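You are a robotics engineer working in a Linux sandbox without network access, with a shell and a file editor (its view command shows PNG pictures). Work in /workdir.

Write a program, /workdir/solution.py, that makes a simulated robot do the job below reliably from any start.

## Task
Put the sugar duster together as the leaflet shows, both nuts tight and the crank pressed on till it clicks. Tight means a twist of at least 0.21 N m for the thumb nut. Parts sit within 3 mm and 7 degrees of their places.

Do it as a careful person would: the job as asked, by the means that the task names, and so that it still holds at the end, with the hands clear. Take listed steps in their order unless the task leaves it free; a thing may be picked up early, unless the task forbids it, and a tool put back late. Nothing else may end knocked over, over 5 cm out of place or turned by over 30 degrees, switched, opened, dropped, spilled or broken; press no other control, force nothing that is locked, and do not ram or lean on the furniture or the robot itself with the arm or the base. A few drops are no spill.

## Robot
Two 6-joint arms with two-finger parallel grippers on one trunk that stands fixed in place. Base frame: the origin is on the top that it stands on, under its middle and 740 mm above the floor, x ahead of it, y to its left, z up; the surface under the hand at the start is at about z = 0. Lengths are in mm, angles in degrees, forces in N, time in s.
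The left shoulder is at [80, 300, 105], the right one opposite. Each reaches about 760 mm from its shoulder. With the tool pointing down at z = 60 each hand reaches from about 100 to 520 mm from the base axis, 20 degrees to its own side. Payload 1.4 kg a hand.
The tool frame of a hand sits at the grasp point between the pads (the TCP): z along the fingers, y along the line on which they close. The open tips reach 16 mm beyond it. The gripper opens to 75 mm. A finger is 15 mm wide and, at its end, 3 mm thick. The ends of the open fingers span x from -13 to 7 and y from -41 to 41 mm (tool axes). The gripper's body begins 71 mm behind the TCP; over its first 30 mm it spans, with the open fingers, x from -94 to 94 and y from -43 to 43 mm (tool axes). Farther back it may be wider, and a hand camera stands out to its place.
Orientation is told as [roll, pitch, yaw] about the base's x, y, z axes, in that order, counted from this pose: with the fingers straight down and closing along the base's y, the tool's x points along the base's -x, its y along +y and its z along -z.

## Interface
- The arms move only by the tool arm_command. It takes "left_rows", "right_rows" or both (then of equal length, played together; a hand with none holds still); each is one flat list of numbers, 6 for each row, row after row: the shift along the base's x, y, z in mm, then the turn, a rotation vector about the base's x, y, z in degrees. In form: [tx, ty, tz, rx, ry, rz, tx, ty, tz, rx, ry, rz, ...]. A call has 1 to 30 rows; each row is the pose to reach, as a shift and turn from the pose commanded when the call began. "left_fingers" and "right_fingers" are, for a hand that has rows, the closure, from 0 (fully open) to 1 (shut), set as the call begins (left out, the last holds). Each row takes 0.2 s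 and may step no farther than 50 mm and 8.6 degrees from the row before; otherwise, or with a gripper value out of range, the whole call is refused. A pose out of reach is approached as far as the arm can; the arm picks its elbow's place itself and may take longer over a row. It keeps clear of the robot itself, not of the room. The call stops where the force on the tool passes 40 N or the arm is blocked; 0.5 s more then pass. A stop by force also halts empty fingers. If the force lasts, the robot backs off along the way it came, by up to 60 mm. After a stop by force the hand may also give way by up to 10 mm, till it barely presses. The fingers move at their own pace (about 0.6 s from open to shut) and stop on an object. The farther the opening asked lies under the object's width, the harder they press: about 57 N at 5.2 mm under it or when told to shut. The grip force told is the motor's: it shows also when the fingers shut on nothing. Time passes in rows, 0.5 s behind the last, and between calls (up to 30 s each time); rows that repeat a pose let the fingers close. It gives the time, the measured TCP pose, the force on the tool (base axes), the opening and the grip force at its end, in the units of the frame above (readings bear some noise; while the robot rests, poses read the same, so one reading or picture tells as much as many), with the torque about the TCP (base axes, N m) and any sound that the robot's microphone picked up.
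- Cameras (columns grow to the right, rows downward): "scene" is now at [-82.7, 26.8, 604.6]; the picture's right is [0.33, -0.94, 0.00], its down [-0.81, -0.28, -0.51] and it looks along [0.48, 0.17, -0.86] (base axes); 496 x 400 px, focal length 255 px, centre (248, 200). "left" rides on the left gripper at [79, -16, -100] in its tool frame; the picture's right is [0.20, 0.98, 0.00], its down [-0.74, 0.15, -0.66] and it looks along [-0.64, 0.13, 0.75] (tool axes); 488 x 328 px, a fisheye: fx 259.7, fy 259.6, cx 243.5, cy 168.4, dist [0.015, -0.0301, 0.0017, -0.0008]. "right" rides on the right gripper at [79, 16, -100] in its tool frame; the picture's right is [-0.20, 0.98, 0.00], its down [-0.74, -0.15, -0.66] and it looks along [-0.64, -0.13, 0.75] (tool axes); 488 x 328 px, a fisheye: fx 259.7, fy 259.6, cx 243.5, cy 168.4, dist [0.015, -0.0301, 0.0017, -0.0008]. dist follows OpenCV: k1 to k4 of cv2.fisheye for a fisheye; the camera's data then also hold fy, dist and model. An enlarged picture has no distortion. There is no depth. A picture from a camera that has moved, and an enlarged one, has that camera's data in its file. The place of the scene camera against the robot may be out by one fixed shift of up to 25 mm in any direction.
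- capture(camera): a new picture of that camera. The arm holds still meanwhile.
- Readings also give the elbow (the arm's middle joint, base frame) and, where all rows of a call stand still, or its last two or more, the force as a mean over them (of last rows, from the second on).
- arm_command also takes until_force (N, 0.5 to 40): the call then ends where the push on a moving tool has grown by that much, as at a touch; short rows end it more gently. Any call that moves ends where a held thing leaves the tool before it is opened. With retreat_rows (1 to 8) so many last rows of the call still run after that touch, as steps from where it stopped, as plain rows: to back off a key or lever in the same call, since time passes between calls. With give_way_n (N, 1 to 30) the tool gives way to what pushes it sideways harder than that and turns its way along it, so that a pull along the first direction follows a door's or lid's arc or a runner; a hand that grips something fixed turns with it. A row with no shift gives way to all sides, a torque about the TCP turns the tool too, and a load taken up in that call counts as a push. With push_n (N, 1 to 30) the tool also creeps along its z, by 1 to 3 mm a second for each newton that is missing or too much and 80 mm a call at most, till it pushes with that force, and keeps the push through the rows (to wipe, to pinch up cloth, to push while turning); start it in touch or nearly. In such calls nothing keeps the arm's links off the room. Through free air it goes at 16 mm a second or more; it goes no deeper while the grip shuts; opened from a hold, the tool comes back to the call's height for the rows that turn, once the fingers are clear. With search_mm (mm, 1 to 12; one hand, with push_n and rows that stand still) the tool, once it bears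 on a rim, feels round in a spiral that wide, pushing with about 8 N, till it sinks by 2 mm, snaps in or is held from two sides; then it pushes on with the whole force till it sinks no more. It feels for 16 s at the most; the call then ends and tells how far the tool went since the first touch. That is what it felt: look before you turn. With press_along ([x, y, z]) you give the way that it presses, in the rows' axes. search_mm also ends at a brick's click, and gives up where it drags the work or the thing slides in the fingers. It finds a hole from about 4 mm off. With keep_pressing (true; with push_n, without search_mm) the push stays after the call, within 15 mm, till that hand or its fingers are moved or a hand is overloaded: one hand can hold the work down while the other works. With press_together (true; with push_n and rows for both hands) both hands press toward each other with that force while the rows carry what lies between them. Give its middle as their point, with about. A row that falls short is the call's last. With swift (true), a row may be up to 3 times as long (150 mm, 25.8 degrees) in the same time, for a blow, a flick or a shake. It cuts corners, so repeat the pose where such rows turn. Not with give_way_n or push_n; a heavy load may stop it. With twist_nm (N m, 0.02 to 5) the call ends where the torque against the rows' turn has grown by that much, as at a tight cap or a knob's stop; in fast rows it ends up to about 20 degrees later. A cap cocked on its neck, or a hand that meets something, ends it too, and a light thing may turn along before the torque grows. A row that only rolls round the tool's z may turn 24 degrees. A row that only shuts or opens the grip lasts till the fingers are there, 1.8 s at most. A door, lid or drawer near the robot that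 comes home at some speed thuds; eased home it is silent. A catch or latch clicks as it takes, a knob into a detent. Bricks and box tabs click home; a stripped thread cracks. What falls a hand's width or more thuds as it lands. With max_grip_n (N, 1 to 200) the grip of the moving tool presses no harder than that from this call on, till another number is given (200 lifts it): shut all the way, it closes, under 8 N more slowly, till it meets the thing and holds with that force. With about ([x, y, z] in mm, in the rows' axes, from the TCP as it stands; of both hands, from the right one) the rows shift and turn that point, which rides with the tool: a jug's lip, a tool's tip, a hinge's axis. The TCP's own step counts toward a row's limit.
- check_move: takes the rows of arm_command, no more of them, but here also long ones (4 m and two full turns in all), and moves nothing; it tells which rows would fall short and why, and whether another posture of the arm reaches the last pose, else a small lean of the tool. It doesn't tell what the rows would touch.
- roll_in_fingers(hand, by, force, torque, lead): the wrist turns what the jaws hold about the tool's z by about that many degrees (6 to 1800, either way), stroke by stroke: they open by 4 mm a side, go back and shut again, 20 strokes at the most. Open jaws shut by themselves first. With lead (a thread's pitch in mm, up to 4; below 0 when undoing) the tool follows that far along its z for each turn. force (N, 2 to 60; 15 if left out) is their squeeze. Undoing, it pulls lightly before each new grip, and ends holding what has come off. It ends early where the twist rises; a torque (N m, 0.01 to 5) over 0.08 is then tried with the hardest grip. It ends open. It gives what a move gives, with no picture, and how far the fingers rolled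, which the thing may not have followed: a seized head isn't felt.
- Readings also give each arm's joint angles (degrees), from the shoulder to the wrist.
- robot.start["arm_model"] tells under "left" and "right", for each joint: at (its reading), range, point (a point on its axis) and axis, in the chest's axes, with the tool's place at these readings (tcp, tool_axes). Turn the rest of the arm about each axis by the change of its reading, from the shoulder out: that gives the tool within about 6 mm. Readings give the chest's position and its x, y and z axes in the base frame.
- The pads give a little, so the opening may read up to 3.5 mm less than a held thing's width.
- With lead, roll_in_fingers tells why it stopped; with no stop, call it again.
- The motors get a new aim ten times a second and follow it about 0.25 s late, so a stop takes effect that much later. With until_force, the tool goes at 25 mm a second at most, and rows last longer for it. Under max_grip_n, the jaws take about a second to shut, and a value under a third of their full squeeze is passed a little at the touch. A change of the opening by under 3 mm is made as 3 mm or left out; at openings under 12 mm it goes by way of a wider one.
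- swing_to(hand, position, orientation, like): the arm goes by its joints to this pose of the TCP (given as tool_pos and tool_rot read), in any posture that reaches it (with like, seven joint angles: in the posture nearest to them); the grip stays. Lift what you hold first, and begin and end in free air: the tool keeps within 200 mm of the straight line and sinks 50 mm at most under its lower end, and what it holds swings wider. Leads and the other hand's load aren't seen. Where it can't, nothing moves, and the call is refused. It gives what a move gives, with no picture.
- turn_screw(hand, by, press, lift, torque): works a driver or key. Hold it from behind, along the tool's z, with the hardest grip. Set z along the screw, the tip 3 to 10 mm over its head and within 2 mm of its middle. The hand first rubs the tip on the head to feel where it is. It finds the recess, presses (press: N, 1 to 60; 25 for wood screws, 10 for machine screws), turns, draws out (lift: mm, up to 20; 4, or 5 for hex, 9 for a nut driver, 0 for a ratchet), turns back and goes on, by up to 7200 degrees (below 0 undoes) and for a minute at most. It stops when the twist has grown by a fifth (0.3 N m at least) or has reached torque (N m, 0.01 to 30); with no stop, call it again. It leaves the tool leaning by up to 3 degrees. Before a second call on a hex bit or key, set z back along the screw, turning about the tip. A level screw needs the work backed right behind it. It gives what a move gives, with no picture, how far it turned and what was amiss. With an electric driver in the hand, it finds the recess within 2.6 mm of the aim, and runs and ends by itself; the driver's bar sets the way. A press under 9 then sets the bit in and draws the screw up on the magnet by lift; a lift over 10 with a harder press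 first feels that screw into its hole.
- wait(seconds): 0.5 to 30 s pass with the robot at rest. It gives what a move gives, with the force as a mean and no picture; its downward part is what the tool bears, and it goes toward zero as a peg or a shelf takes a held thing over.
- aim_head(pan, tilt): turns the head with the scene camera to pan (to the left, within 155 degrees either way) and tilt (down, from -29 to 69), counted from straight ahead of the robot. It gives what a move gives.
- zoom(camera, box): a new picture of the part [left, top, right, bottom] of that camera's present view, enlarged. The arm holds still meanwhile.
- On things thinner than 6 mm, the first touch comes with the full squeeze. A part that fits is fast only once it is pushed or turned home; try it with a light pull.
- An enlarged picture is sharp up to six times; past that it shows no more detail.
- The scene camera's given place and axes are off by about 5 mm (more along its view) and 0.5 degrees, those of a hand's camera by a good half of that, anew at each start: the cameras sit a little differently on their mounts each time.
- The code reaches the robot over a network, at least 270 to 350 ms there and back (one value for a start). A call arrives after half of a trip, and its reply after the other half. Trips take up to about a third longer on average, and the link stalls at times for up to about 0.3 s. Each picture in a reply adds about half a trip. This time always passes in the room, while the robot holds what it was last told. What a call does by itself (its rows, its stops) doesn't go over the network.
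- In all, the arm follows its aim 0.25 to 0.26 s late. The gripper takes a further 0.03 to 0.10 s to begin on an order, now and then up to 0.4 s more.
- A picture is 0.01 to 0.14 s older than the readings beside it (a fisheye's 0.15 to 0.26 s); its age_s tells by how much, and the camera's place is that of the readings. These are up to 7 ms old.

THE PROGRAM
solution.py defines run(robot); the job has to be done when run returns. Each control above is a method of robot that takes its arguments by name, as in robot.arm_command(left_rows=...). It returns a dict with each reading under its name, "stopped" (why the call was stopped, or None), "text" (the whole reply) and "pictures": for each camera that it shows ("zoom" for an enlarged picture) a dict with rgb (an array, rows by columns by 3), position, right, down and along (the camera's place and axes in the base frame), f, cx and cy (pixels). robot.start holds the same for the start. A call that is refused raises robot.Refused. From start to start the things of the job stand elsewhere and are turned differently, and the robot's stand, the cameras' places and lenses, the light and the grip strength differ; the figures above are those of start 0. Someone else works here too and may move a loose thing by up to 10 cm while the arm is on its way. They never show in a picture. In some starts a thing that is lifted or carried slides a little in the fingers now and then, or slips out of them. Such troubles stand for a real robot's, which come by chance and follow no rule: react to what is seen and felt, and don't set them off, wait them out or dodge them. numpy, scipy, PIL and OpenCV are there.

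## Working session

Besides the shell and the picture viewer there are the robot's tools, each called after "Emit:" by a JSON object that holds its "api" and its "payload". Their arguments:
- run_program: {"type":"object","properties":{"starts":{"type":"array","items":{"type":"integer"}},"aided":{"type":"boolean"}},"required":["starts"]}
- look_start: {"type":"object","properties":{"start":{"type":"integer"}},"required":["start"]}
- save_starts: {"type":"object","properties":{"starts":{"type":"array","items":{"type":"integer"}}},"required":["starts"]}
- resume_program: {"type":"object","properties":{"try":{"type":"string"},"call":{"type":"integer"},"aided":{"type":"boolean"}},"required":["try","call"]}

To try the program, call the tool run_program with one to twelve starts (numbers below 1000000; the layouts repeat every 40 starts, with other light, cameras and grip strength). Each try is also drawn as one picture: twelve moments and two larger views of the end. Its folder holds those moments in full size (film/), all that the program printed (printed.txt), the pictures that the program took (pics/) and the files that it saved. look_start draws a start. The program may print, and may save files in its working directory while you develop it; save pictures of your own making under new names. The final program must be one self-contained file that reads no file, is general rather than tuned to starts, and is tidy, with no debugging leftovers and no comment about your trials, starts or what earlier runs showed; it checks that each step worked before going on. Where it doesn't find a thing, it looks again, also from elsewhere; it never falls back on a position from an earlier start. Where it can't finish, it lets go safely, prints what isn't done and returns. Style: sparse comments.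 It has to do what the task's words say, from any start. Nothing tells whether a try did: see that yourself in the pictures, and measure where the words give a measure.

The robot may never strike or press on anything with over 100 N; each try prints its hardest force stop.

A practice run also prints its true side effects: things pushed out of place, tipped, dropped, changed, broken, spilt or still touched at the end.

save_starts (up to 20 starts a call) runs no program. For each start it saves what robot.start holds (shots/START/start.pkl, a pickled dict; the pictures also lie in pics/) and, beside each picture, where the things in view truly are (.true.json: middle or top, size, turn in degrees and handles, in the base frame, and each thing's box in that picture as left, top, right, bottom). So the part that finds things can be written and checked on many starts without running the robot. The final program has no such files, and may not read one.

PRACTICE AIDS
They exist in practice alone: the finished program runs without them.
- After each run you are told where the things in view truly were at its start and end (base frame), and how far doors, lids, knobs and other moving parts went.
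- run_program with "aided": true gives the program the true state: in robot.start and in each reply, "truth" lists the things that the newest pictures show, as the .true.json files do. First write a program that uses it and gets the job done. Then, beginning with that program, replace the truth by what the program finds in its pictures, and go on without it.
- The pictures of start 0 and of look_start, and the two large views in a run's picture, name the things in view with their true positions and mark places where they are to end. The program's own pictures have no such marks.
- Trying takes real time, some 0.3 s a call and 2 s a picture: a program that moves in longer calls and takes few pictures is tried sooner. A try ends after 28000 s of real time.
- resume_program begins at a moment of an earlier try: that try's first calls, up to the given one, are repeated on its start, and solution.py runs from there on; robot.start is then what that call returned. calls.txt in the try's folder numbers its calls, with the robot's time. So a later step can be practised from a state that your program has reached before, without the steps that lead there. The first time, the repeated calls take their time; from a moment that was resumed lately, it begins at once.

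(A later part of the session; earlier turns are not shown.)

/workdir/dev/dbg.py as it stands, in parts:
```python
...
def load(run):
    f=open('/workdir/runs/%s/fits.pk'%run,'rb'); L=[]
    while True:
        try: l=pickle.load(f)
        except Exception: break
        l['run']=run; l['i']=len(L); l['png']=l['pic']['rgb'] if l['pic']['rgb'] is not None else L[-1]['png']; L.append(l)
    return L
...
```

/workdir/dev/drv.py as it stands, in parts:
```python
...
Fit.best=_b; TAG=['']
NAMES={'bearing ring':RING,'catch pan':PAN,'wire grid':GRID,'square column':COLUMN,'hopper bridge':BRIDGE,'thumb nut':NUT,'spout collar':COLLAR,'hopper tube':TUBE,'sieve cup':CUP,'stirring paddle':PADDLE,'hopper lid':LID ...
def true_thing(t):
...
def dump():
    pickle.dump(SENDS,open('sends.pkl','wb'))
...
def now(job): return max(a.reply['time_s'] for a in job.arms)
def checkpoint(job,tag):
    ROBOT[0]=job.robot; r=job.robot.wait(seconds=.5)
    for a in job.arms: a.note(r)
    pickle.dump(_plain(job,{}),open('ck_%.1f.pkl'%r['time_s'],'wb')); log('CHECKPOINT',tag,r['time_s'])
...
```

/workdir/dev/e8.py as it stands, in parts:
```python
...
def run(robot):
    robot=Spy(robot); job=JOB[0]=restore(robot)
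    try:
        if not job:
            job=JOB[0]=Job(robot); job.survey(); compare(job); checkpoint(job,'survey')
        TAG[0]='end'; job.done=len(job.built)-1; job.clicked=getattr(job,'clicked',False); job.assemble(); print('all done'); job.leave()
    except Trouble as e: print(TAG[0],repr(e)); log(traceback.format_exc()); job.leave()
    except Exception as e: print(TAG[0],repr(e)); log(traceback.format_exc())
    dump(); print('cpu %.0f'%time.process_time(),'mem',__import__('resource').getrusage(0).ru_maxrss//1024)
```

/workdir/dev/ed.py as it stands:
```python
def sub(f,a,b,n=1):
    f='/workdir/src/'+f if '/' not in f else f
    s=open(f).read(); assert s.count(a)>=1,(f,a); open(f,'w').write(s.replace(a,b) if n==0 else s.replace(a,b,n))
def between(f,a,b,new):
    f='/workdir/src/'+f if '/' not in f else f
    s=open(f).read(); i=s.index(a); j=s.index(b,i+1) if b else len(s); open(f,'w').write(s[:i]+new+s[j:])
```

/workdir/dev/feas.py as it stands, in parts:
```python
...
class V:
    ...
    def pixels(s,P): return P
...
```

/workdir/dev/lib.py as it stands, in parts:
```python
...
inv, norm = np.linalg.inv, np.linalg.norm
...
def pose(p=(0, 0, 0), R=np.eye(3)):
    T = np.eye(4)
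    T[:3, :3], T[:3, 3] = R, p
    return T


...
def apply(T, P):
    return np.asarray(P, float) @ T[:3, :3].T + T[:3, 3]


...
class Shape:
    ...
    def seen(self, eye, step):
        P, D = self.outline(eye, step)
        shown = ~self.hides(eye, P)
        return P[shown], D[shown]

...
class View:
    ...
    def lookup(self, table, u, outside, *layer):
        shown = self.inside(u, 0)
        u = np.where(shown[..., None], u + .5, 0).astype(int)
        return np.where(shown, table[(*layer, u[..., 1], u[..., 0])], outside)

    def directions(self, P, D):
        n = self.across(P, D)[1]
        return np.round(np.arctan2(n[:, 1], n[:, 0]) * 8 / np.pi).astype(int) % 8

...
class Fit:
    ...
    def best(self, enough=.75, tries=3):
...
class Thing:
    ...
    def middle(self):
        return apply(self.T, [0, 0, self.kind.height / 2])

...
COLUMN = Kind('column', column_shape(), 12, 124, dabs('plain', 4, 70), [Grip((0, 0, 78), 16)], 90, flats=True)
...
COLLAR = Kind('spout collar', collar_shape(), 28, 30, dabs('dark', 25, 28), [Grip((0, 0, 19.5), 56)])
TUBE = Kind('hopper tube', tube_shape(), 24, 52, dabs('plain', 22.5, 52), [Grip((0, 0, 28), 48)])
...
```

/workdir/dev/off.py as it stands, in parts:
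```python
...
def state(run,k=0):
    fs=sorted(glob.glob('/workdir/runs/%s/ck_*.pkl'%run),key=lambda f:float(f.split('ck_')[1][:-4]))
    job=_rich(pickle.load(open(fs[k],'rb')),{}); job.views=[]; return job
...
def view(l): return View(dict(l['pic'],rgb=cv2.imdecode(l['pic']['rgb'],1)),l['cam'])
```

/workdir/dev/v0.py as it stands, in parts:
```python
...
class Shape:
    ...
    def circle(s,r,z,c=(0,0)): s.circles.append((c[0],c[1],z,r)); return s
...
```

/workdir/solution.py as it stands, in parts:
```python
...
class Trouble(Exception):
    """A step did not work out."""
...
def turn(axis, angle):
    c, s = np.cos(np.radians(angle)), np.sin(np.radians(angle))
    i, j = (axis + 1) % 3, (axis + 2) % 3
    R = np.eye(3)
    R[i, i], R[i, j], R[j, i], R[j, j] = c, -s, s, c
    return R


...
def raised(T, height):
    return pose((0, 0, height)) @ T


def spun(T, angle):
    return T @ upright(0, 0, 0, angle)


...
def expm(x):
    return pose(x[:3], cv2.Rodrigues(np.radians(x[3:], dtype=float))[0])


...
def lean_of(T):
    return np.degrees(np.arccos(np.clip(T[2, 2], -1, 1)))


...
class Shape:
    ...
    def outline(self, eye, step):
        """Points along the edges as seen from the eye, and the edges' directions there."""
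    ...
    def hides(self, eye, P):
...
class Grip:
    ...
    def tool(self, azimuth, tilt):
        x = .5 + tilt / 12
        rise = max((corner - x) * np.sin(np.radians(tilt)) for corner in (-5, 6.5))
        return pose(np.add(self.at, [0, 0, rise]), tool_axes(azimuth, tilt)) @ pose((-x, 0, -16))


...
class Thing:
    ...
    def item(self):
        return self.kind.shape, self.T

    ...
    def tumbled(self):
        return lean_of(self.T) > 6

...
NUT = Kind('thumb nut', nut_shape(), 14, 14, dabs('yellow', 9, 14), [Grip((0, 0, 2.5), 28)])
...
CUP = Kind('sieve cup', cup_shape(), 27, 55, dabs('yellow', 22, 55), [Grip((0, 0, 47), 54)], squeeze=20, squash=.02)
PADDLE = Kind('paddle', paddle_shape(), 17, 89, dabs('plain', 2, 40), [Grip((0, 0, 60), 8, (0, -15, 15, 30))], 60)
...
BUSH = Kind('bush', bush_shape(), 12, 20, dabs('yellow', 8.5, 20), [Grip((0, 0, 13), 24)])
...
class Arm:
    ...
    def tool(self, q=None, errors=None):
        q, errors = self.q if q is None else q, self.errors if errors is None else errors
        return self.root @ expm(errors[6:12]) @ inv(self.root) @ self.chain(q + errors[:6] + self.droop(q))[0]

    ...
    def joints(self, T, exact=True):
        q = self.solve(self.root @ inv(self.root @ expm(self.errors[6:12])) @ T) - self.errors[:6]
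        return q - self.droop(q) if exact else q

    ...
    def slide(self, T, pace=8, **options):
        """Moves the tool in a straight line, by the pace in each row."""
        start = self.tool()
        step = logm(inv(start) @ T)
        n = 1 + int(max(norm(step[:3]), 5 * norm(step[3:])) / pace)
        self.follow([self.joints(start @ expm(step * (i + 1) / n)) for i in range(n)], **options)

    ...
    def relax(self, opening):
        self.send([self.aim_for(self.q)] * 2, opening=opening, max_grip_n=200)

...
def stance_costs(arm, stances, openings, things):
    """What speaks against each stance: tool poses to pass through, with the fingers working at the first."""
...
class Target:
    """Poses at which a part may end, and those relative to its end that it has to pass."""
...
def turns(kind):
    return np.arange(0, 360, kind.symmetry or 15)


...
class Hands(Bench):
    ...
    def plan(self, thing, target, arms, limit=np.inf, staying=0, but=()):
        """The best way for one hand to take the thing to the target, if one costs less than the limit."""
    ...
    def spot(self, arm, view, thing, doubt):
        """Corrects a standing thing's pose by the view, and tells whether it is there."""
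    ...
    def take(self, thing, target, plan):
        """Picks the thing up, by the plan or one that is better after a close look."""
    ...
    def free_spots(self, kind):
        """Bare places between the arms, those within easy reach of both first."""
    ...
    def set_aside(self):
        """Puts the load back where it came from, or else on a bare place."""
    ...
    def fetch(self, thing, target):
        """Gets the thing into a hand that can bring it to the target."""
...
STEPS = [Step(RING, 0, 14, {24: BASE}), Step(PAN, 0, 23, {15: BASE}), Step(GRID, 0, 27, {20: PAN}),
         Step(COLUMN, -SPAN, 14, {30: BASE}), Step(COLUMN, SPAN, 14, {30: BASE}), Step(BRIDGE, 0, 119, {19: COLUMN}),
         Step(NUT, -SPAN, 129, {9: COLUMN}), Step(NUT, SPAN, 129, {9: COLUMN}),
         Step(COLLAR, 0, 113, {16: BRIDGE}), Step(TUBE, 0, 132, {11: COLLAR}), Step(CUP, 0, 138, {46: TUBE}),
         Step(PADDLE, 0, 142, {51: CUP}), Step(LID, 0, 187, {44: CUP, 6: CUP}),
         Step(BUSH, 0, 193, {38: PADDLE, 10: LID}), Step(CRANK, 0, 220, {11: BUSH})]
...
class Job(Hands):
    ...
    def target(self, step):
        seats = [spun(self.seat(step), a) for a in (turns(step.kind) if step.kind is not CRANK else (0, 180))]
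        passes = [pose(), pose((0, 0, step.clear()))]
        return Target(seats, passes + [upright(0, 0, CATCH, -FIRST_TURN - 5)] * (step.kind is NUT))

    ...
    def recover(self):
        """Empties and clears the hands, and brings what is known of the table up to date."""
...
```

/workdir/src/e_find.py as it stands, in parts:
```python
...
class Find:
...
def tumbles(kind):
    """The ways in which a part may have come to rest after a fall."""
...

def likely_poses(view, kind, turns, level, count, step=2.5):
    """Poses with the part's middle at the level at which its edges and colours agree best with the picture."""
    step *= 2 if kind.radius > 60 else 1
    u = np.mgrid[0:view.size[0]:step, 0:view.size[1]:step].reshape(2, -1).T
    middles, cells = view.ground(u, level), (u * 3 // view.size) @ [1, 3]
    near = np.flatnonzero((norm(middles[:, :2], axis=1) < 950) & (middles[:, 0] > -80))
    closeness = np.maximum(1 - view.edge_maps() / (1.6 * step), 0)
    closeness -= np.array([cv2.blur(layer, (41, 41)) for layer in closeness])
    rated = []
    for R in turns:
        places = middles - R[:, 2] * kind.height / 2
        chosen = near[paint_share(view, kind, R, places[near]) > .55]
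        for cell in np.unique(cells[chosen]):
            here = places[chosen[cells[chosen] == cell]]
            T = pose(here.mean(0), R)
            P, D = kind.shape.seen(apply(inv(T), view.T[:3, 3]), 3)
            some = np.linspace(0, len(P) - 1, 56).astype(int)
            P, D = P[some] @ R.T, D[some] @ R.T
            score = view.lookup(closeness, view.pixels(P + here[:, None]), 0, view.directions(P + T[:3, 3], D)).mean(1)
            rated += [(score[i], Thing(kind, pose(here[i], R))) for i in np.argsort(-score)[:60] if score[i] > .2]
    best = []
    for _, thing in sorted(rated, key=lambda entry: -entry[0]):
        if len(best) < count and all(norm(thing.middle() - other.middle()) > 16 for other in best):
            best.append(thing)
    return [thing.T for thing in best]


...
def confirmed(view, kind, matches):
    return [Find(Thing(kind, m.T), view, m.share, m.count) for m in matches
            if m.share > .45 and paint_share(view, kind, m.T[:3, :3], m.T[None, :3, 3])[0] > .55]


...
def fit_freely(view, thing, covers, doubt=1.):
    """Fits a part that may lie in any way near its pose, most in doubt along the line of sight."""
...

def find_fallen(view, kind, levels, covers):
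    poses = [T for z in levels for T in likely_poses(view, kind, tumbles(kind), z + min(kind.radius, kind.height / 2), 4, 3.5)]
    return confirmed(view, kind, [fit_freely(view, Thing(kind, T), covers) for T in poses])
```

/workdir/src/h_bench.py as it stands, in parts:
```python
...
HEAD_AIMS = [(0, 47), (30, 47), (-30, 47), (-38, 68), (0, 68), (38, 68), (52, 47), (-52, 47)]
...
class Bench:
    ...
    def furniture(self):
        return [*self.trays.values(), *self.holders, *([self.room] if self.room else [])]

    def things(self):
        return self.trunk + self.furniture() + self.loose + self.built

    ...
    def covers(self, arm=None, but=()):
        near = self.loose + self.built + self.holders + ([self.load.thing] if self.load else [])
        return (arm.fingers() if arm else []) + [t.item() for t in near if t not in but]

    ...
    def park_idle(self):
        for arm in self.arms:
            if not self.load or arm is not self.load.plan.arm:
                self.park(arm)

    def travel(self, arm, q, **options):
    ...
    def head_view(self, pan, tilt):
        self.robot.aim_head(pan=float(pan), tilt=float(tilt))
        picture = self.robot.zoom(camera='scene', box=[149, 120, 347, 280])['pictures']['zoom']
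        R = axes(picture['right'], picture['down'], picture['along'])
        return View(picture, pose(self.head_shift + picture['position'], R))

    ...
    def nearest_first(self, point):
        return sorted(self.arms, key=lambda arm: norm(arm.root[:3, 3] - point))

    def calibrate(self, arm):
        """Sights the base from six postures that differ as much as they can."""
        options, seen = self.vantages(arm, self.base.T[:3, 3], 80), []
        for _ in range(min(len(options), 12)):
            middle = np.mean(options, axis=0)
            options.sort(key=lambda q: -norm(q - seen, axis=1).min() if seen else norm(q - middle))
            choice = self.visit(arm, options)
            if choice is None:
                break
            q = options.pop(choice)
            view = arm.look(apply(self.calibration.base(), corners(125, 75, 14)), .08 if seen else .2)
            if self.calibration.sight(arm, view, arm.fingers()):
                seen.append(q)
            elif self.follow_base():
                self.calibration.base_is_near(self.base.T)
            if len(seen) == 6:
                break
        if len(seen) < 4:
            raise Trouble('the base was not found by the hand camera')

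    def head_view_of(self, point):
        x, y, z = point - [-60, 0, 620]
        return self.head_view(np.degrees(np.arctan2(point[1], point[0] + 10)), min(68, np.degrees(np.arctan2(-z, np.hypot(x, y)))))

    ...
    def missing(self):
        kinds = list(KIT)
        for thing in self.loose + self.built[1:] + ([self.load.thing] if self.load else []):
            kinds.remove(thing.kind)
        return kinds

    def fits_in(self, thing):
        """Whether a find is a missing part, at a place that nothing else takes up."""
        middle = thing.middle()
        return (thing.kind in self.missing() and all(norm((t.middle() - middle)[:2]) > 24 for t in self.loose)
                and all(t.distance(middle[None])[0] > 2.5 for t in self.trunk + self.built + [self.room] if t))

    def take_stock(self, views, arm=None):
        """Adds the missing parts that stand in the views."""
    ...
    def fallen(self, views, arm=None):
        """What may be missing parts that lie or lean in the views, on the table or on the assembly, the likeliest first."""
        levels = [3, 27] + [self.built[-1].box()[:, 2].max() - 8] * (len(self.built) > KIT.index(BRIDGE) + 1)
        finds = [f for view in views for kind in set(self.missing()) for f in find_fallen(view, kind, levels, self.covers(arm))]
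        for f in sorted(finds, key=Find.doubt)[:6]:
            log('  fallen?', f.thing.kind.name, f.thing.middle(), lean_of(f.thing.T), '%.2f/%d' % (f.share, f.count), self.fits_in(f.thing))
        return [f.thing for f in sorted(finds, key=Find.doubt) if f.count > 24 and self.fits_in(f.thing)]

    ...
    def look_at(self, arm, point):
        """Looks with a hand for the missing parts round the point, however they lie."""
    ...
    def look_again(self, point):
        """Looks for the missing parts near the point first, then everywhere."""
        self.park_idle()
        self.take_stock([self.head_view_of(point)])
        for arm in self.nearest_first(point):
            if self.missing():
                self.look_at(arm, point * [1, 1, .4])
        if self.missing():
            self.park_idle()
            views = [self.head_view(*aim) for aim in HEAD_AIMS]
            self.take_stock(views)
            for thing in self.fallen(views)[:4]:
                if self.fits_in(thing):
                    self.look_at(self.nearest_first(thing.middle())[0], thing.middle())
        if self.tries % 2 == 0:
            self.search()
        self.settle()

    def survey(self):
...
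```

View /workdir/m1.png

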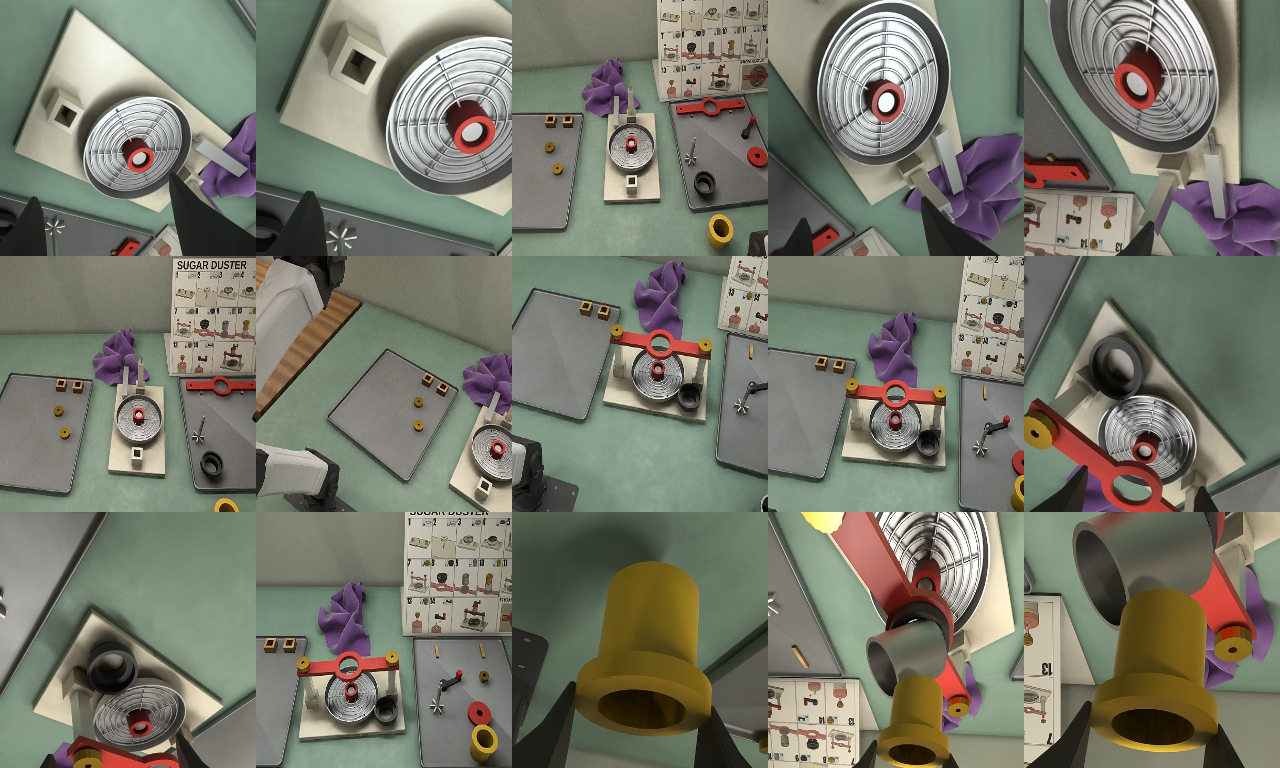

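```bash
cd /workdir; cat > /tmp/e.py <<'E'
exec(open('/workdir/dev/ed.py').read())
sub('e_find.py','''            score = view.lookup(closeness, view.pixels(P + here[:, None]), 0, view.directions(P + T[:3, 3], D)).mean(1)
            rated += [(score[i], Thing(kind, pose(here[i], R))) for i in np.argsort(-score)[:60] if score[i] > .2]
''','''            ways = view.directions(P + T[:3, 3], D)
            for skip, keep in (5, 250), (1, 40):
                score = view.lookup(closeness, view.pixels(P[::skip] + here[:, None]), 0, ways[::skip]).mean(1)
                order = np.argsort(-score)[:keep]
                here, score = here[order], score[order]
            rated += [(value, place, R) for value, place in zip(score, here) if value > .2]
''')
sub('e_find.py','''    for _, thing in sorted(rated, key=lambda entry: -entry[0]):
        if len(best) < count and all(norm(thing.middle() - other.middle()) > 16 for other in best):
            best.append(thing)
''','''    for _, place, R in sorted(rated, key=lambda entry: -entry[0]):
        thing = Thing(kind, pose(place, R))
        if all(norm(thing.middle() - other.middle()) > 16 for other in best):
            best.append(thing)
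        if len(best) == count:
            break
''')
sub('h_bench.py','''        self.take_stock([self.head_view_of(point)])
        for arm in self.nearest_first(point):
            if self.missing():
                self.look_at(arm, point * [1, 1, .4])
        if self.missing():
            self.park_idle()
            views = [self.head_view(*aim) for aim in HEAD_AIMS]
            self.take_stock(views)
            for thing in self.fallen(views)[:4]:
                if self.fits_in(thing):
                    self.look_at(self.nearest_first(thing.middle())[0], thing.middle())
''','''        view = self.head_view_of(point * [1, 1, 0])
        self.take_stock([view])
        for arm in self.nearest_first(point):
            if self.missing():
                self.look_at(arm, point * [1, 1, .4])
        if self.missing():
            self.park_idle()
            self.take_stock([self.head_view(*aim) for aim in HEAD_AIMS])
        for thing in self.fallen([view])[:3]:
            if self.fits_in(thing):
                self.look_at(self.nearest_first(thing.middle())[0], thing.middle())
''')
E
python3 /tmp/e.py; ./build.sh; cat > /tmp/a.py <<'E'
exec(open('/workdir/dev/off.py').read())
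ims=[]
for run,kind,n in ('042_start44',COLUMN,[2,3,4]),('042_start59',COLLAR,[0,2,3]),('042_start58',TUBE,[1,2]):
    job=state(run,-1); L=pickle.load(open('/tmp/L_%s.pk'%run,'rb'))
    job.loose=[t for t in job.loose if t.kind is not kind]; job.last=job.base
    if kind is TUBE: job.built.pop()
    for l in [L[i] for i in n]:
        v=view(l); t=time.time(); print(run,l['t'],round(v.f),v.T[:3,3],[k.name for k in job.missing()])
        n0=len(job.loose); job.take_stock([v]); job.loose=job.loose[:n0]; t1=time.time(); F=job.fallen([v]); print('  %.1f %.1f s'%(t1-t,time.time()-t1),flush=True)
        im=v.rgb.copy()
        for th in F[:1]:
            P,D=th.kind.shape.seen(apply(inv(th.T),v.T[:3,3]),2)
            for u in v.pixels(apply(th.T,P)): cv2.circle(im,(int(u[0]),int(u[1])),1,(0,255,0),-1)
        ims.append(cv2.resize(im,(320,320)))
Image.fromarray(np.vstack([np.hstack(ims[i:i+4]) for i in range(0,len(ims),4)])).save('/workdir/m1.png')
E
OMP_NUM_THREADS=1 timeout 100 python3 /tmp/a.py 2>&1 | cut -c1-160
```

```text
042_start44 768.2 497 [-86.09 -17.6  626.77] ['column']
  fallen? column [ 895.81 -203.68   39.32] 95.30679892420588 0.84/49 False
  fallen? column [ 921.24 -209.     15.44] 94.78890364786083 0.78/46 False
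  fallen? column [ 924.83 -207.53   39.18] 95.3483612183973 0.78/46 False
  fallen? column [ 788.42 -192.19   38.18] 52.10518294863399 0.54/69 False
  1.6 12.0 s
042_start44 781.6 394 [279.52 -70.71 275.27] ['column']
  fallen? column [478.69  -1.56  21.54] 90.40339048835001 0.83/116 True
  fallen? column [495.91  -2.71  21.36] 89.62474522415671 0.83/104 True
  fallen? column [507.56 -38.18  38.53] 96.89447274833482 0.83/64 True
  fallen? column [483.26  -6.22  36.05] 93.79715262527175 0.67/127 True
  fallen? column [393.91 -52.51  38.53] 27.30384459489421 0.60/115 True
  1.6 12.9 s
042_start44 796.5 464 [272.4   88.06 248.02] ['column']
  fallen? column [494.11 -85.33  39.01] 24.710900105978535 0.97/35 True
  fallen? column [ 528.51 -114.15   14.98] 95.0580830844532 0.94/63 True
  fallen? column [ 513.34 -101.51   38.99] 95.00562597936464 0.91/75 True
  fallen? column [511.52 -99.24  15.1 ] 24.52245339673638 0.93/29 True
  fallen? column [ 530.09 -115.26   38.99] 95.00753954657229 0.77/39 True
  fallen? column [464.77 -61.49  39.39] 54.49434952670649 0.47/108 False
  1.7 14.7 s
042_start59 1231.6 549 [-62.17  32.53 605.92] ['spout collar']
found spout collar [313.09   6.56  13.02] 0.76/123
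  fallen? spout collar [318.19   6.07  20.77] 1.3785187582238696 0.76/119 True
  fallen? spout collar [309.15   6.23  40.85] 28.349829808935695 0.60/123 True
  fallen? spout collar [ 42.57 197.13 150.1 ] 75.24283699949662 0.58/170 True
  fallen? spout collar [445.1  482.03  41.97] 50.44077069343239 0.55/99 True
  fallen? spout collar [ 71.09 222.17  41.85] 75.28325806254239 0.47/146 True
  0.3 6.5 s
042_start59 1246.7 397 [215.92  13.57 286.08] ['spout collar']
found spout collar [312.69   5.71  13.17] 0.85/209
  fallen? spout collar [388.04 113.81  43.88] 47.944218391307245 0.66/116 True
  fallen? spout collar [293.64 192.82  43.79] 50.78383219117378 0.60/191 True
  fallen? spout collar [249.91 111.56 142.75] 50.79646341838505 0.56/302 True
  fallen? spout collar [313.97   5.32  30.71] 18.190177275685244 0.55/211 True
  fallen? spout collar [313.22   5.83  32.7 ] 17.332873659822184 0.53/215 True
  fallen? spout collar [257.9   72.28 148.21] 72.60730582044883 0.49/287 True
  0.4 7.6 s
042_start59 1265.6 466 [ 211.78 -135.18  273.76] ['spout collar']
found spout collar [312.6    7.52  13.03] 0.85/237
  fallen? spout collar [312.44   7.25  28.46] 0.009374592025475564 0.85/249 True
  fallen? spout collar [312.72   7.71  27.75] 0.15478949524607413 0.85/246 True
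  fallen? spout collar [290.01  69.89  19.91] 70.7669501710074 0.46/115 True
  0.4 6.7 s
042_start58 1425.3 347 [251.01 201.25 309.13] ['hopper tube']
  fallen? hopper tube [368.4 178.7 161.9] 47.10644997007478 0.75/199 True
  fallen? hopper tube [564.87 -23.25 161.48] 24.224530533623785 0.67/63 False
  fallen? hopper tube [550.91 -57.32  27.5 ] 74.26362835784393 0.67/57 False
  fallen? hopper tube [ 630.11 -167.98   50.05] 74.57697401191145 0.64/66 False
  fallen? hopper tube [568.34 -56.67 160.4 ] 18.74479549085316 0.61/102 False
  fallen? hopper tube [518.53 109.06  51.47] 92.31646917117973 0.60/101 True
  0.6 11.5 s
042_start58 1425.3 604 [251.01 201.25 309.13] ['hopper tube']
  fallen? hopper tube [368.19 178.6  162.01] 47.009251684118375 0.76/308 True
  fallen? hopper tube [928.14 -30.69  26.9 ] 90.75480354088596 0.63/89 False
  fallen? hopper tube [903.12 -23.27  50.99] 91.01831343421422 0.62/92 False
  fallen? hopper tube [926.41 -30.15  51.02] 90.75103486079696 0.62/91 False
  fallen? hopper tube [710.47  29.06  48.4 ] 30.642462725409942 0.59/99 False
  fallen? hopper tube [ 920.95 -126.31   28.3 ] 20.799473554853556 0.59/94 False
  0.4 10.2 s
```

View /workdir/m1.png

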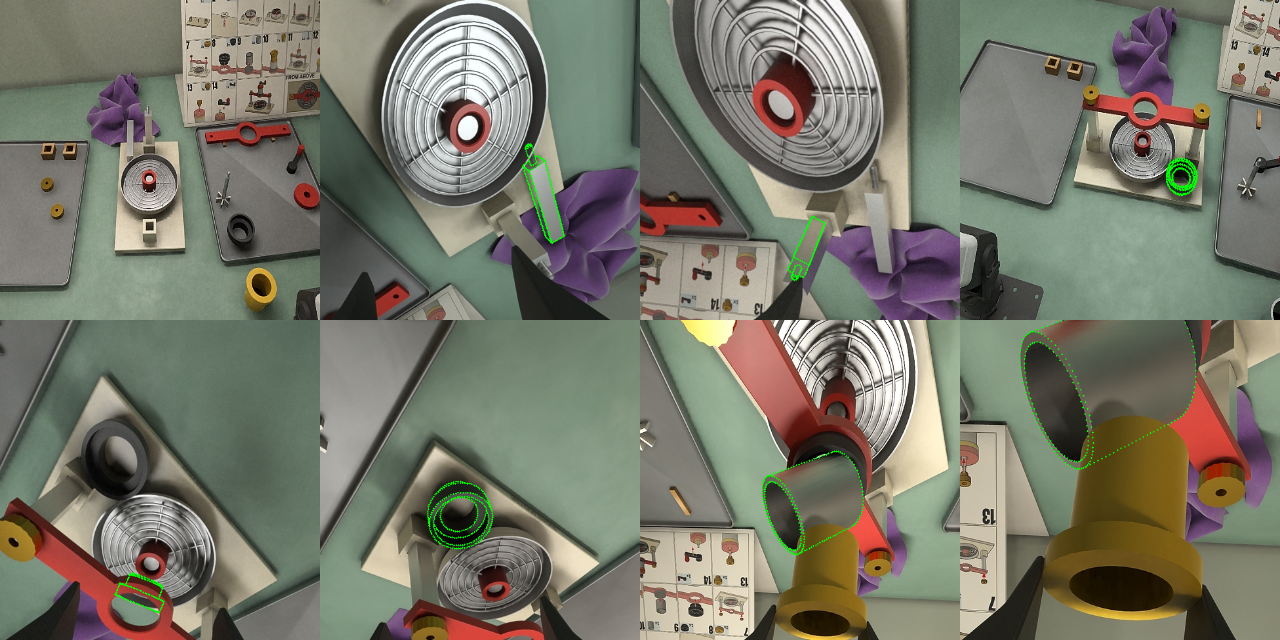

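```bash
cd /workdir; cat > /tmp/e.py <<'E'
exec(open('/workdir/dev/ed.py').read())
sub('e_find.py','def likely_poses(view, kind, turns, level, count, step=2.5):','def likely_poses(view, kind, turns, level, count, step=2.5, covers=()):')
sub('e_find.py','''    closeness = np.maximum(1 - view''','''    for shape, T in covers:
        eye, ends = apply(inv(T), view.T[:3, 3]), apply(inv(T), middles[near])
        near = near[~shape.hides(eye, ends + (ends - eye) * (shape is kind.shape))]
    closeness = np.maximum(1 - view''')
between('e_find.py','def find_fallen(',None,'''def find_fallen(view, kind, levels, covers):
    rise = min(kind.radius, kind.height / 2)
    poses = [T for z in levels for T in likely_poses(view, kind, tumbles(kind), z + rise, 4, 3.5, covers)]
    return confirmed(view, kind, [fit_freely(view, Thing(kind, T), covers) for T in poses])


''')
sub('h_bench.py','''        finds = [f for view in views for kind in set(self.missing()) for f in find_fallen(view, kind, levels, self.covers(arm))]
''','''        covers = self.covers(arm) + [t.item() for t in self.furniture()]
        finds = [f for view in views for kind in set(self.missing()) for f in find_fallen(view, kind, levels, covers)]
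''')
sub('h_bench.py','''        return [f.thing for f in sorted(finds, key=Find.doubt) if f.count > 24 and self.fits_in(f.thing)]''',
'''        return [f.thing for f in sorted(finds, key=Find.doubt) if f.count > 40 and self.fits_in(f.thing)]''')
E
python3 /tmp/e.py; ./build.sh; sed -i "s/\[0,2,3\]/[2]/; s/TUBE,\[1,2\]/TUBE,[]/" /tmp/a.py; OMP_NUM_THREADS=1 timeout 100 python3 /tmp/a.py 2>&1 | cut -c1-160
cat > dev/e9.py <<'E'
# topples a part on purpose, then lets the job find it and stand it up
_log=log
def log(*a):
    _log(*a)
JOB=[None]
class Spy:
    def __init__(s,r): s.r=r; s.last={}
    def __getattr__(s,n): return getattr(s.r,n)
    def zoom(s,**k):
        out=s.r.zoom(**k); job=JOB[0]
        for t in out.get('truth',[]):
            if job and NAMES.get(t['name']) is WHICH[0] and not job.load:
                c=(tuple(t['centre']),t.get('tilt'))
                if c not in s.last: _log('   TRUTH',t['name'],c,t.get('yaw')); s.last[c]=1
        return out
WHICH=[None]
def run(robot):
    b=[t for t in robot.start['truth'] if t['name']=='duster base'][0]['centre']
    table={(346,91):(COLUMN,'out'),(353,97):(PADDLE,'out'),(373,-40):(TUBE,'out'),(376,-213):(CUP,'out'),(390,173):(NUT,'out'),(344,93):(BUSH,'out'),
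           (369,190):(COLLAR,'out'),(380,93):(COLUMN,'in'),(326,188):(PADDLE,'in'),(286,144):(NUT,'in'),(299,74):(CUP,'in'),(354,178):(COLUMN,'stud')}
    kind,how=table[int(b[0]),int(b[1])]; WHICH[0]=kind; print(kind.name,how)
    robot=Spy(robot); job=JOB[0]=Job(robot)
    try:
        job.survey(); checkpoint(job,'survey'); TAG[0]='x'
        thing=[t for t in job.loose if t.kind is kind][0]
        spots=[T for T in job.free_spots(replace(kind,radius=70))]+job.free_spots(kind); spot=spots[0]
        grip=kind.grips[0]; best=None
        if how=='stud':
            rest=Target([spun(spot,a) for a in turns(kind)],[pose(),pose((0,0,60))]); job.take(thing,rest,job.plan(thing,rest,job.arms)); arm=job.load.plan.arm
            job.travel(arm,arm.joints(raised(job.load.plan.seat,30)@inv(job.load.T))); arm.slide(raised(job.load.plan.seat,0)@inv(job.load.T),3); arm.relax(25)
            arm.slide(raised(arm.tool(),34),4); arm.grip(0,max_grip_n=200); arm.slide(raised(arm.tool(),20),4); log('stud',arm.opening)
        else:
            rest=Target([spun(spot,a) for a in turns(kind)],[pose(),pose((0,0,24))]); job.take(thing,rest,job.plan(thing,rest,job.arms)); arm=job.load.plan.arm; load=job.load
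            up=inv(load.T)[:3,1]; opts=[]
            for ang in ((62,55,48,40) if how=='out' else (-62,-55,-48,-40)):
                for yaw in range(0,360,15):
                    R=turn(2,yaw)@expm(np.r_[0,0,0,up*ang])[:3,:3]; T=pose((0,0,0),R); P=apply(T,kind.shape.outline(np.array([0,0,999]),3)[0])
                    T=pose(spot[:3,3]+[0,0,6-P[:,2].min()]-R[:,2]*[1,1,0]*kind.height/2,R)
                    c=stance_costs(arm,[[raised(T,h)@inv(load.T) for h in (0,30)]],(grip.width,min(grip.width+9,75)),job.things())[0]
                    if c<25: opts.append((c-abs(ang)+np.random.default_rng(yaw).uniform(0,10),T))
            T=min(opts,key=lambda o:o[0])[1]; log('release lean',lean_of(T))
            job.travel(arm,arm.joints(raised(T,30)@inv(load.T))); arm.slide(T@inv(load.T),4); arm.grip(min(grip.width+14,75),max_grip_n=200); robot.wait(seconds=1)
        log('RELEASED',now(job)); job.trying=None
        def stand():
            thing=[t for t in job.loose if t.kind is kind and (t.tumbled() or norm((t.T-spot)[:2,3])<150)] if not job.missing() else []
            if not thing: raise Trouble('not found')
            thing=min(thing,key=lambda t:norm((t.T-spot)[:2,3])-500*t.tumbled()); job.fetch(thing,job.target([s for s in STEPS if s.kind is kind][0]))
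            log('FETCHED',now(job)); job.set_aside(); job.park_idle(); job.head_view_of(thing.T[:3,3]); print('stood up',thing.T[:3,3].round())
        for i in range(3):
            try: job.recover(); stand(); break
            except Trouble as e: log('TROUBLE',e,now(job)); print(e)
    except Exception as e: print(repr(e)); log(traceback.format_exc())
    dump(); print('cpu %.0f'%time.process_time())
from dataclasses import replace
E
./build.sh dev/drv.py dev/e9.py; python3 -c "import ast;ast.parse(open('solution.py').read())"; python3 dev/mock.py 040_start11 2>&1 | tail -5
```

```text
042_start44 768.2 497 [-86.09 -17.6  626.77] ['column']
  fallen? column [680.79 182.22  39.71] 51.56315431309651 0.60/63 True
  fallen? column [711.49 190.38  15.2 ] 50.3405891050649 0.54/48 False
  fallen? column [683.74 -80.84  38.65] 52.34631274159482 0.51/53 True
  1.4 10.8 s
042_start44 781.6 394 [279.52 -70.71 275.27] ['column']
  fallen? column [478.69  -1.56  21.54] 90.40339048835001 0.83/116 True
  fallen? column [495.91  -2.71  21.36] 89.62474522415671 0.83/104 True
  fallen? column [483.26  -6.22  36.05] 93.79715262527175 0.67/127 True
  fallen? column [524.34  -3.83  18.3 ] 97.83369708174627 0.66/111 True
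  fallen? column [439.32  -3.63  37.88] 47.52783350838034 0.56/124 True
  fallen? column [459.05   1.4   14.85] 53.53944021477332 0.47/96 False
  1.6 12.8 s
042_start44 796.5 464 [272.4   88.06 248.02] ['column']
  fallen? column [507.74  -7.78  15.37] 95.84021119427705 0.69/131 True
  fallen? column [408.87  25.6   37.96] 74.41197922008446 0.67/184 True
  fallen? column [ 510.74 -127.98   39.27] 50.60062900023532 0.68/127 True
  fallen? column [427.91  22.65  15.62] 50.003597956663654 0.60/144 False
  fallen? column [524.99 -57.6   39.18] 50.875199177842326 0.56/143 True
  fallen? column [ 509.91 -173.48   39.64] 49.27885582573227 0.50/118 True
  1.7 13.4 s
042_start59 1246.7 397 [215.92  13.57 286.08] ['spout collar']
found spout collar [312.69   5.71  13.17] 0.85/209
  fallen? spout collar [293.64 192.82  43.79] 50.78383219117378 0.60/191 True
  fallen? spout collar [249.91 111.56 142.75] 50.79646341838505 0.56/302 True
  fallen? spout collar [276.36 193.92  42.19] 50.796158374656784 0.58/191 True
  fallen? spout collar [313.97   5.32  30.71] 18.190177275685244 0.55/211 True
  fallen? spout collar [313.22   5.83  32.7 ] 17.332873659822184 0.53/215 True
  fallen? spout collar [257.9   72.28 148.21] 72.60730582044883 0.49/287 True
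  0.3 7.4 s
bush left cost 9.0 tilt 35 42 923.8999999999943
DONE bush
crank left cost 6.0 tilt 39 40 972.5999999999939
DONE crank
sends 398
```

```bash
cd /workdir; ls; cat dev/e9.py; cat dev/drv.py; cat dev/e8.py; wc -l src/*.py solution.py; ls runs | tail -20
```

```text
__pycache__
build.sh
dev
m1.png
m2.png
pics
runs
shots
solution.py
src
start0
# topples a part on purpose, then lets the job find it and stand it up
_log=log
def log(*a):
    _log(*a)
JOB=[None]
class Spy:
    def __init__(s,r): s.r=r; s.last={}
    def __getattr__(s,n): return getattr(s.r,n)
    def zoom(s,**k):
        out=s.r.zoom(**k); job=JOB[0]
        for t in out.get('truth',[]):
            if job and NAMES.get(t['name']) is WHICH[0] and not job.load:
                c=(tuple(t['centre']),t.get('tilt'))
                if c not in s.last: _log('   TRUTH',t['name'],c,t.get('yaw')); s.last[c]=1
        return out
WHICH=[None]
def run(robot):
    b=[t for t in robot.start['truth'] if t['name']=='duster base'][0]['centre']
    table={(346,91):(COLUMN,'out'),(353,97):(PADDLE,'out'),(373,-40):(TUBE,'out'),(376,-213):(CUP,'out'),(390,173):(NUT,'out'),(344,93):(BUSH,'out'),
           (369,190):(COLLAR,'out'),(380,93):(COLUMN,'in'),(326,188):(PADDLE,'in'),(286,144):(NUT,'in'),(299,74):(CUP,'in'),(354,178):(COLUMN,'stud')}
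    kind,how=table[int(b[0]),int(b[1])]; WHICH[0]=kind; print(kind.name,how)
    robot=Spy(robot); job=JOB[0]=Job(robot)
    try:
        job.survey(); checkpoint(job,'survey'); TAG[0]='x'
        thing=[t for t in job.loose if t.kind is kind][0]
        spots=[T for T in job.free_spots(replace(kind,radius=70))]+job.free_spots(kind); spot=spots[0]
        grip=kind.grips[0]; best=None
        if how=='stud':
            rest=Target([spun(spot,a) for a in turns(kind)],[pose(),pose((0,0,60))]); job.take(thing,rest,job.plan(thing,rest,job.arms)); arm=job.load.plan.arm
            job.travel(arm,arm.joints(raised(job.load.plan.seat,30)@inv(job.load.T))); arm.slide(raised(job.load.plan.seat,0)@inv(job.load.T),3); arm.relax(25)
            arm.slide(raised(arm.tool(),34),4); arm.grip(0,max_grip_n=200); arm.slide(raised(arm.tool(),20),4); log('stud',arm.opening)
        else:
            rest=Target([spun(spot,a) for a in turns(kind)],[pose(),pose((0,0,24))]); job.take(thing,rest,job.plan(thing,rest,job.arms)); arm=job.load.plan.arm; load=job.load
            up=inv(load.T)[:3,1]; opts=[]
            for ang in ((62,55,48,40) if how=='out' else (-62,-55,-48,-40)):
                for yaw in range(0,360,15):
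                    R=turn(2,yaw)@expm(np.r_[0,0,0,up*ang])[:3,:3]; T=pose((0,0,0),R); P=apply(T,kind.shape.outline(np.array([0,0,999]),3)[0])
                    T=pose(spot[:3,3]+[0,0,6-P[:,2].min()]-R[:,2]*[1,1,0]*kind.height/2,R)
                    c=stance_costs(arm,[[raised(T,h)@inv(load.T) for h in (0,30)]],(grip.width,min(grip.width+9,75)),job.things())[0]
                    if c<25: opts.append((c-abs(ang)+np.random.default_rng(yaw).uniform(0,10),T))
            T=min(opts,key=lambda o:o[0])[1]; log('release lean',lean_of(T))
            job.travel(arm,arm.joints(raised(T,30)@inv(load.T))); arm.slide(T@inv(load.T),4); arm.grip(min(grip.width+14,75),max_grip_n=200); robot.wait(seconds=1)
        log('RELEASED',now(job)); job.trying=None
        def stand():
            thing=[t for t in job.loose if t.kind is kind and (t.tumbled() or norm((t.T-spot)[:2,3])<150)] if not job.missing() else []
            if not thing: raise Trouble('not found')
            thing=min(thing,key=lambda t:norm((t.T-spot)[:2,3])-500*t.tumbled()); job.fetch(thing,job.target([s for s in STEPS if s.kind is kind][0]))
            log('FETCHED',now(job)); job.set_aside(); job.park_idle(); job.head_view_of(thing.T[:3,3]); print('stood up',thing.T[:3,3].round())
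        for i in range(3):
            try: job.recover(); stand(); break
            except Trouble as e: log('TROUBLE',e,now(job)); print(e)
    except Exception as e: print(repr(e)); log(traceback.format_exc())
    dump(); print('cpu %.0f'%time.process_time())
from dataclasses import replace
import pickle,time,traceback
np.set_printoptions(precision=2,suppress=True,linewidth=170)
LF=open('log.txt','w')
def log(*a): print(*a,file=LF,flush=True)
LOG=[]; T0=time.time(); FF=open('fits.pk','wb'); LASTV=[None]; NOW=[0]
_best=Fit.best
def _b(self,*a,**k):
    m=_best(self,*a,**k)
    if TAG[0]:
        f=self; v=f.view; kinds={id(k.shape):n for n,k in globals().items() if isinstance(k,Kind)}; kinds.update({id(s):'F%d'%k for k,s in FINGERS.items()})
        new=LOG[-1:]!=[id(v.rgb)] or LASTV[0] is not v; LOG[:]=[id(v.rgb)]; LASTV[0]=v
        pickle.dump(dict(tag=TAG[0],t=NOW[0],pic=dict(rgb=cv2.imencode('.png',v.rgb)[1] if new else None,f=v.f,cx=v.centre[0]+.5,cy=v.centre[1]+.5),cam=v.T,group=[(kinds.get(id(s)),S) for s,S in f.group],covers=[(kinds.get(id(s)),S) for s,S in f.covers],prior=f.prior,cov=f.cov,T=m.T,share=m.share,count=m.count),FF); FF.flush()
    return m
Fit.best=_b; TAG=['']
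NAMES={'bearing ring':RING,'catch pan':PAN,'wire grid':GRID,'square column':COLUMN,'hopper bridge':BRIDGE,'thumb nut':NUT,'spout collar':COLLAR,'hopper tube':TUBE,'sieve cup':CUP,'stirring paddle':PADDLE,'hopper lid':LID,'shaft bush':BUSH,'crank handle':CRANK,'duster base':BASE}
def true_thing(t):
    k=NAMES[t['name']]; T=upright(*t['centre'][:2],t['foot_top_z'][0],t['yaw'])
    return Thing(k,T@pose((-21,0,0)) if k is CRANK else T)
SENDS=[]; _send=Arm.send
def _s(self,aims,*a,**k):
    q0=self.q; a0=self.aim
    try: _send(self,aims,*a,**k)
    finally:
        odd=[l for l in self.reply['text'].split('\n') if not l.startswith(('left_','right_','time_s','chest','head pan','stops so far')) and 'joints allow' not in l]
        if odd: log('   TEXT',' | '.join(odd)[:200])
        NOW[0]=self.reply['time_s']
        SENDS.append(dict(hand=self.hand,q0=q0,a0=a0,aims=np.array(aims),q=self.q,sag=self.sag.copy(),tag=TAG[0],F=self.force,M=self.torque,t=self.reply['time_s'],opening=self.opening))
Arm.send=_s
def compare(job):
    out=[]
    for t in job.robot.start.get('truth',[]):
        if t['name'] in NAMES:
            k=true_thing(t); c=[x for x in job.loose+job.built if x.kind is k.kind]
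            if c: out.append('%s %s'%(k.kind.name,min([(x.T-k.T)[:3,3] for x in c],key=norm).round()))
    log('vs truth','; '.join(out))
def dump():
    pickle.dump(SENDS,open('sends.pkl','wb'))
def dump_views(job): pickle.dump([(dict(rgb=v.rgb,f=v.f,cx=v.centre[0]+.5,cy=v.centre[1]+.5),v.T) for v in job.views],open('views.pkl','wb'))
import os,io,glob
KINDS={n:k for n,k in list(globals().items()) if isinstance(k,Kind)}
ROBOT=[None]
def _plain(o,memo):
    if id(o) in memo: return ('ref',memo[id(o)])
    if isinstance(o,Kind): return ('K',[n for n,k in KINDS.items() if k is o][0])
    if o is ROBOT[0]: return ('R',)
    if isinstance(o,View): return ('v',None)
    if isinstance(o,(Arm,Thing,Load,Calibration,Grip,Plan,Bench)):
        memo[id(o)]=len(memo); i=memo[id(o)]
        return ('o',type(o).__name__,i,{k:_plain(v,memo) for k,v in o.__dict__.items() if k not in('views',)})
    if isinstance(o,(list,tuple)): return ('l',type(o).__name__,[_plain(v,memo) for v in o])
    if isinstance(o,dict) and 'pictures' not in o and 'rgb' not in o: return ('d',[(_plain(k,memo),_plain(v,memo)) for k,v in o.items()])
    if isinstance(o,dict): return ('v',{k:v for k,v in o.items() if k not in('pictures','rgb','truth')})
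    return ('v',o)
def _rich(p,memo):
    t=p[0]
    if t=='ref': return memo[p[1]]
    if t=='K': return KINDS[p[1]]
    if t=='R': return ROBOT[0]
    if t=='v': return p[1]
    if t=='l': return (list if p[1]=='list' else tuple)(_rich(v,memo) for v in p[2])
    if t=='d': return {_rich(k,memo):_rich(v,memo) for k,v in p[1]}
    o=memo[p[2]]=object.__new__(globals()[p[1]])
    for k,v in p[3].items(): setattr(o,k,_rich(v,memo))
    return o
def now(job): return max(a.reply['time_s'] for a in job.arms)
def checkpoint(job,tag):
    ROBOT[0]=job.robot; r=job.robot.wait(seconds=.5)
    for a in job.arms: a.note(r)
    pickle.dump(_plain(job,{}),open('ck_%.1f.pkl'%r['time_s'],'wb')); log('CHECKPOINT',tag,r['time_s'])
def restore(robot):
    ROBOT[0]=robot; t=robot.start['time_s']
    if t<1: return None
    src=open('/workdir/dev/resume.txt').read().strip()
    f=min(glob.glob('/workdir/runs/%s/ck_*.pkl'%src),key=lambda f:abs(float(f.split('ck_')[1][:-4])-t))
    log('RESTORED',f,t); job=_rich(pickle.load(open(f,'rb')),{}); job.views=[]
    for a in job.arms: a.note(robot.start); a.adrift=getattr(a,'adrift',True); a.sag=np.zeros(6)
    return job
_log=log; SEEN={}
def log(*a):
    _log(*a)
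    if a[0]=='DONE': dump(); checkpoint(JOB[0],a[1])
    if a[0]=='DONE' and a[1]==open('/workdir/dev/stop.txt').read().strip(): raise KeyError('stop')
    if a[0] in ('TROUBLE',): dump()
JOB=[None]; TAG[0]=''; _fit=Job.fit
def _f(self,step): TAG[0]=step.kind.name; _fit(self,step)
Job.fit=_f
class Spy:
    def __init__(s,r): s.r=r
    def __getattr__(s,n): return getattr(s.r,n)
    def zoom(s,**k):
        out=s.r.zoom(**k); job=JOB[0]
        for t in out.get('truth',[]):
            c=np.array(t['centre'] if 'centre' in t else [0,0,0]); old=SEEN.setdefault(t['name'],[])
            held=job.load and NAMES.get(t['name']) is job.load.thing.kind
            if not held and all(norm(c-o)>3 for o in old):
                if old: _log('   TRUTH',t['name'],c,t.get('yaw'),{k:v for k,v in t.items() if k in('tilt','lean','up','lies')})
                old.append(c)
        return out
def run(robot):
    robot=Spy(robot); job=JOB[0]=restore(robot)
    try:
        if not job:
            job=JOB[0]=Job(robot); job.survey(); compare(job); checkpoint(job,'survey')
        TAG[0]='end'; job.done=len(job.built)-1; job.clicked=getattr(job,'clicked',False); job.assemble(); print('all done'); job.leave()
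    except Trouble as e: print(TAG[0],repr(e)); log(traceback.format_exc()); job.leave()
    except Exception as e: print(TAG[0],repr(e)); log(traceback.format_exc())
    dump(); print('cpu %.0f'%time.process_time(),'mem',__import__('resource').getrusage(0).ru_maxrss//1024)
    86 src/a_math.py
   126 src/b_shape.py
   162 src/c_vision.py
   187 src/d_parts.py
   245 src/e_arm.py
   103 src/e_find.py
    57 src/f_calib.py
   113 src/g_plan.py
   316 src/h_bench.py
   269 src/i_hands.py
   499 src/j_job.py
  2294 solution.py
  4457 total
040_start19
040_start4
040_start5
040_start7
040_start9
041_start12
042_start40
042_start42
042_start43
042_start44
042_start45
042_start47
042_start48
042_start52
042_start53
042_start57
042_start58
042_start59
043_start0
044_start1
```

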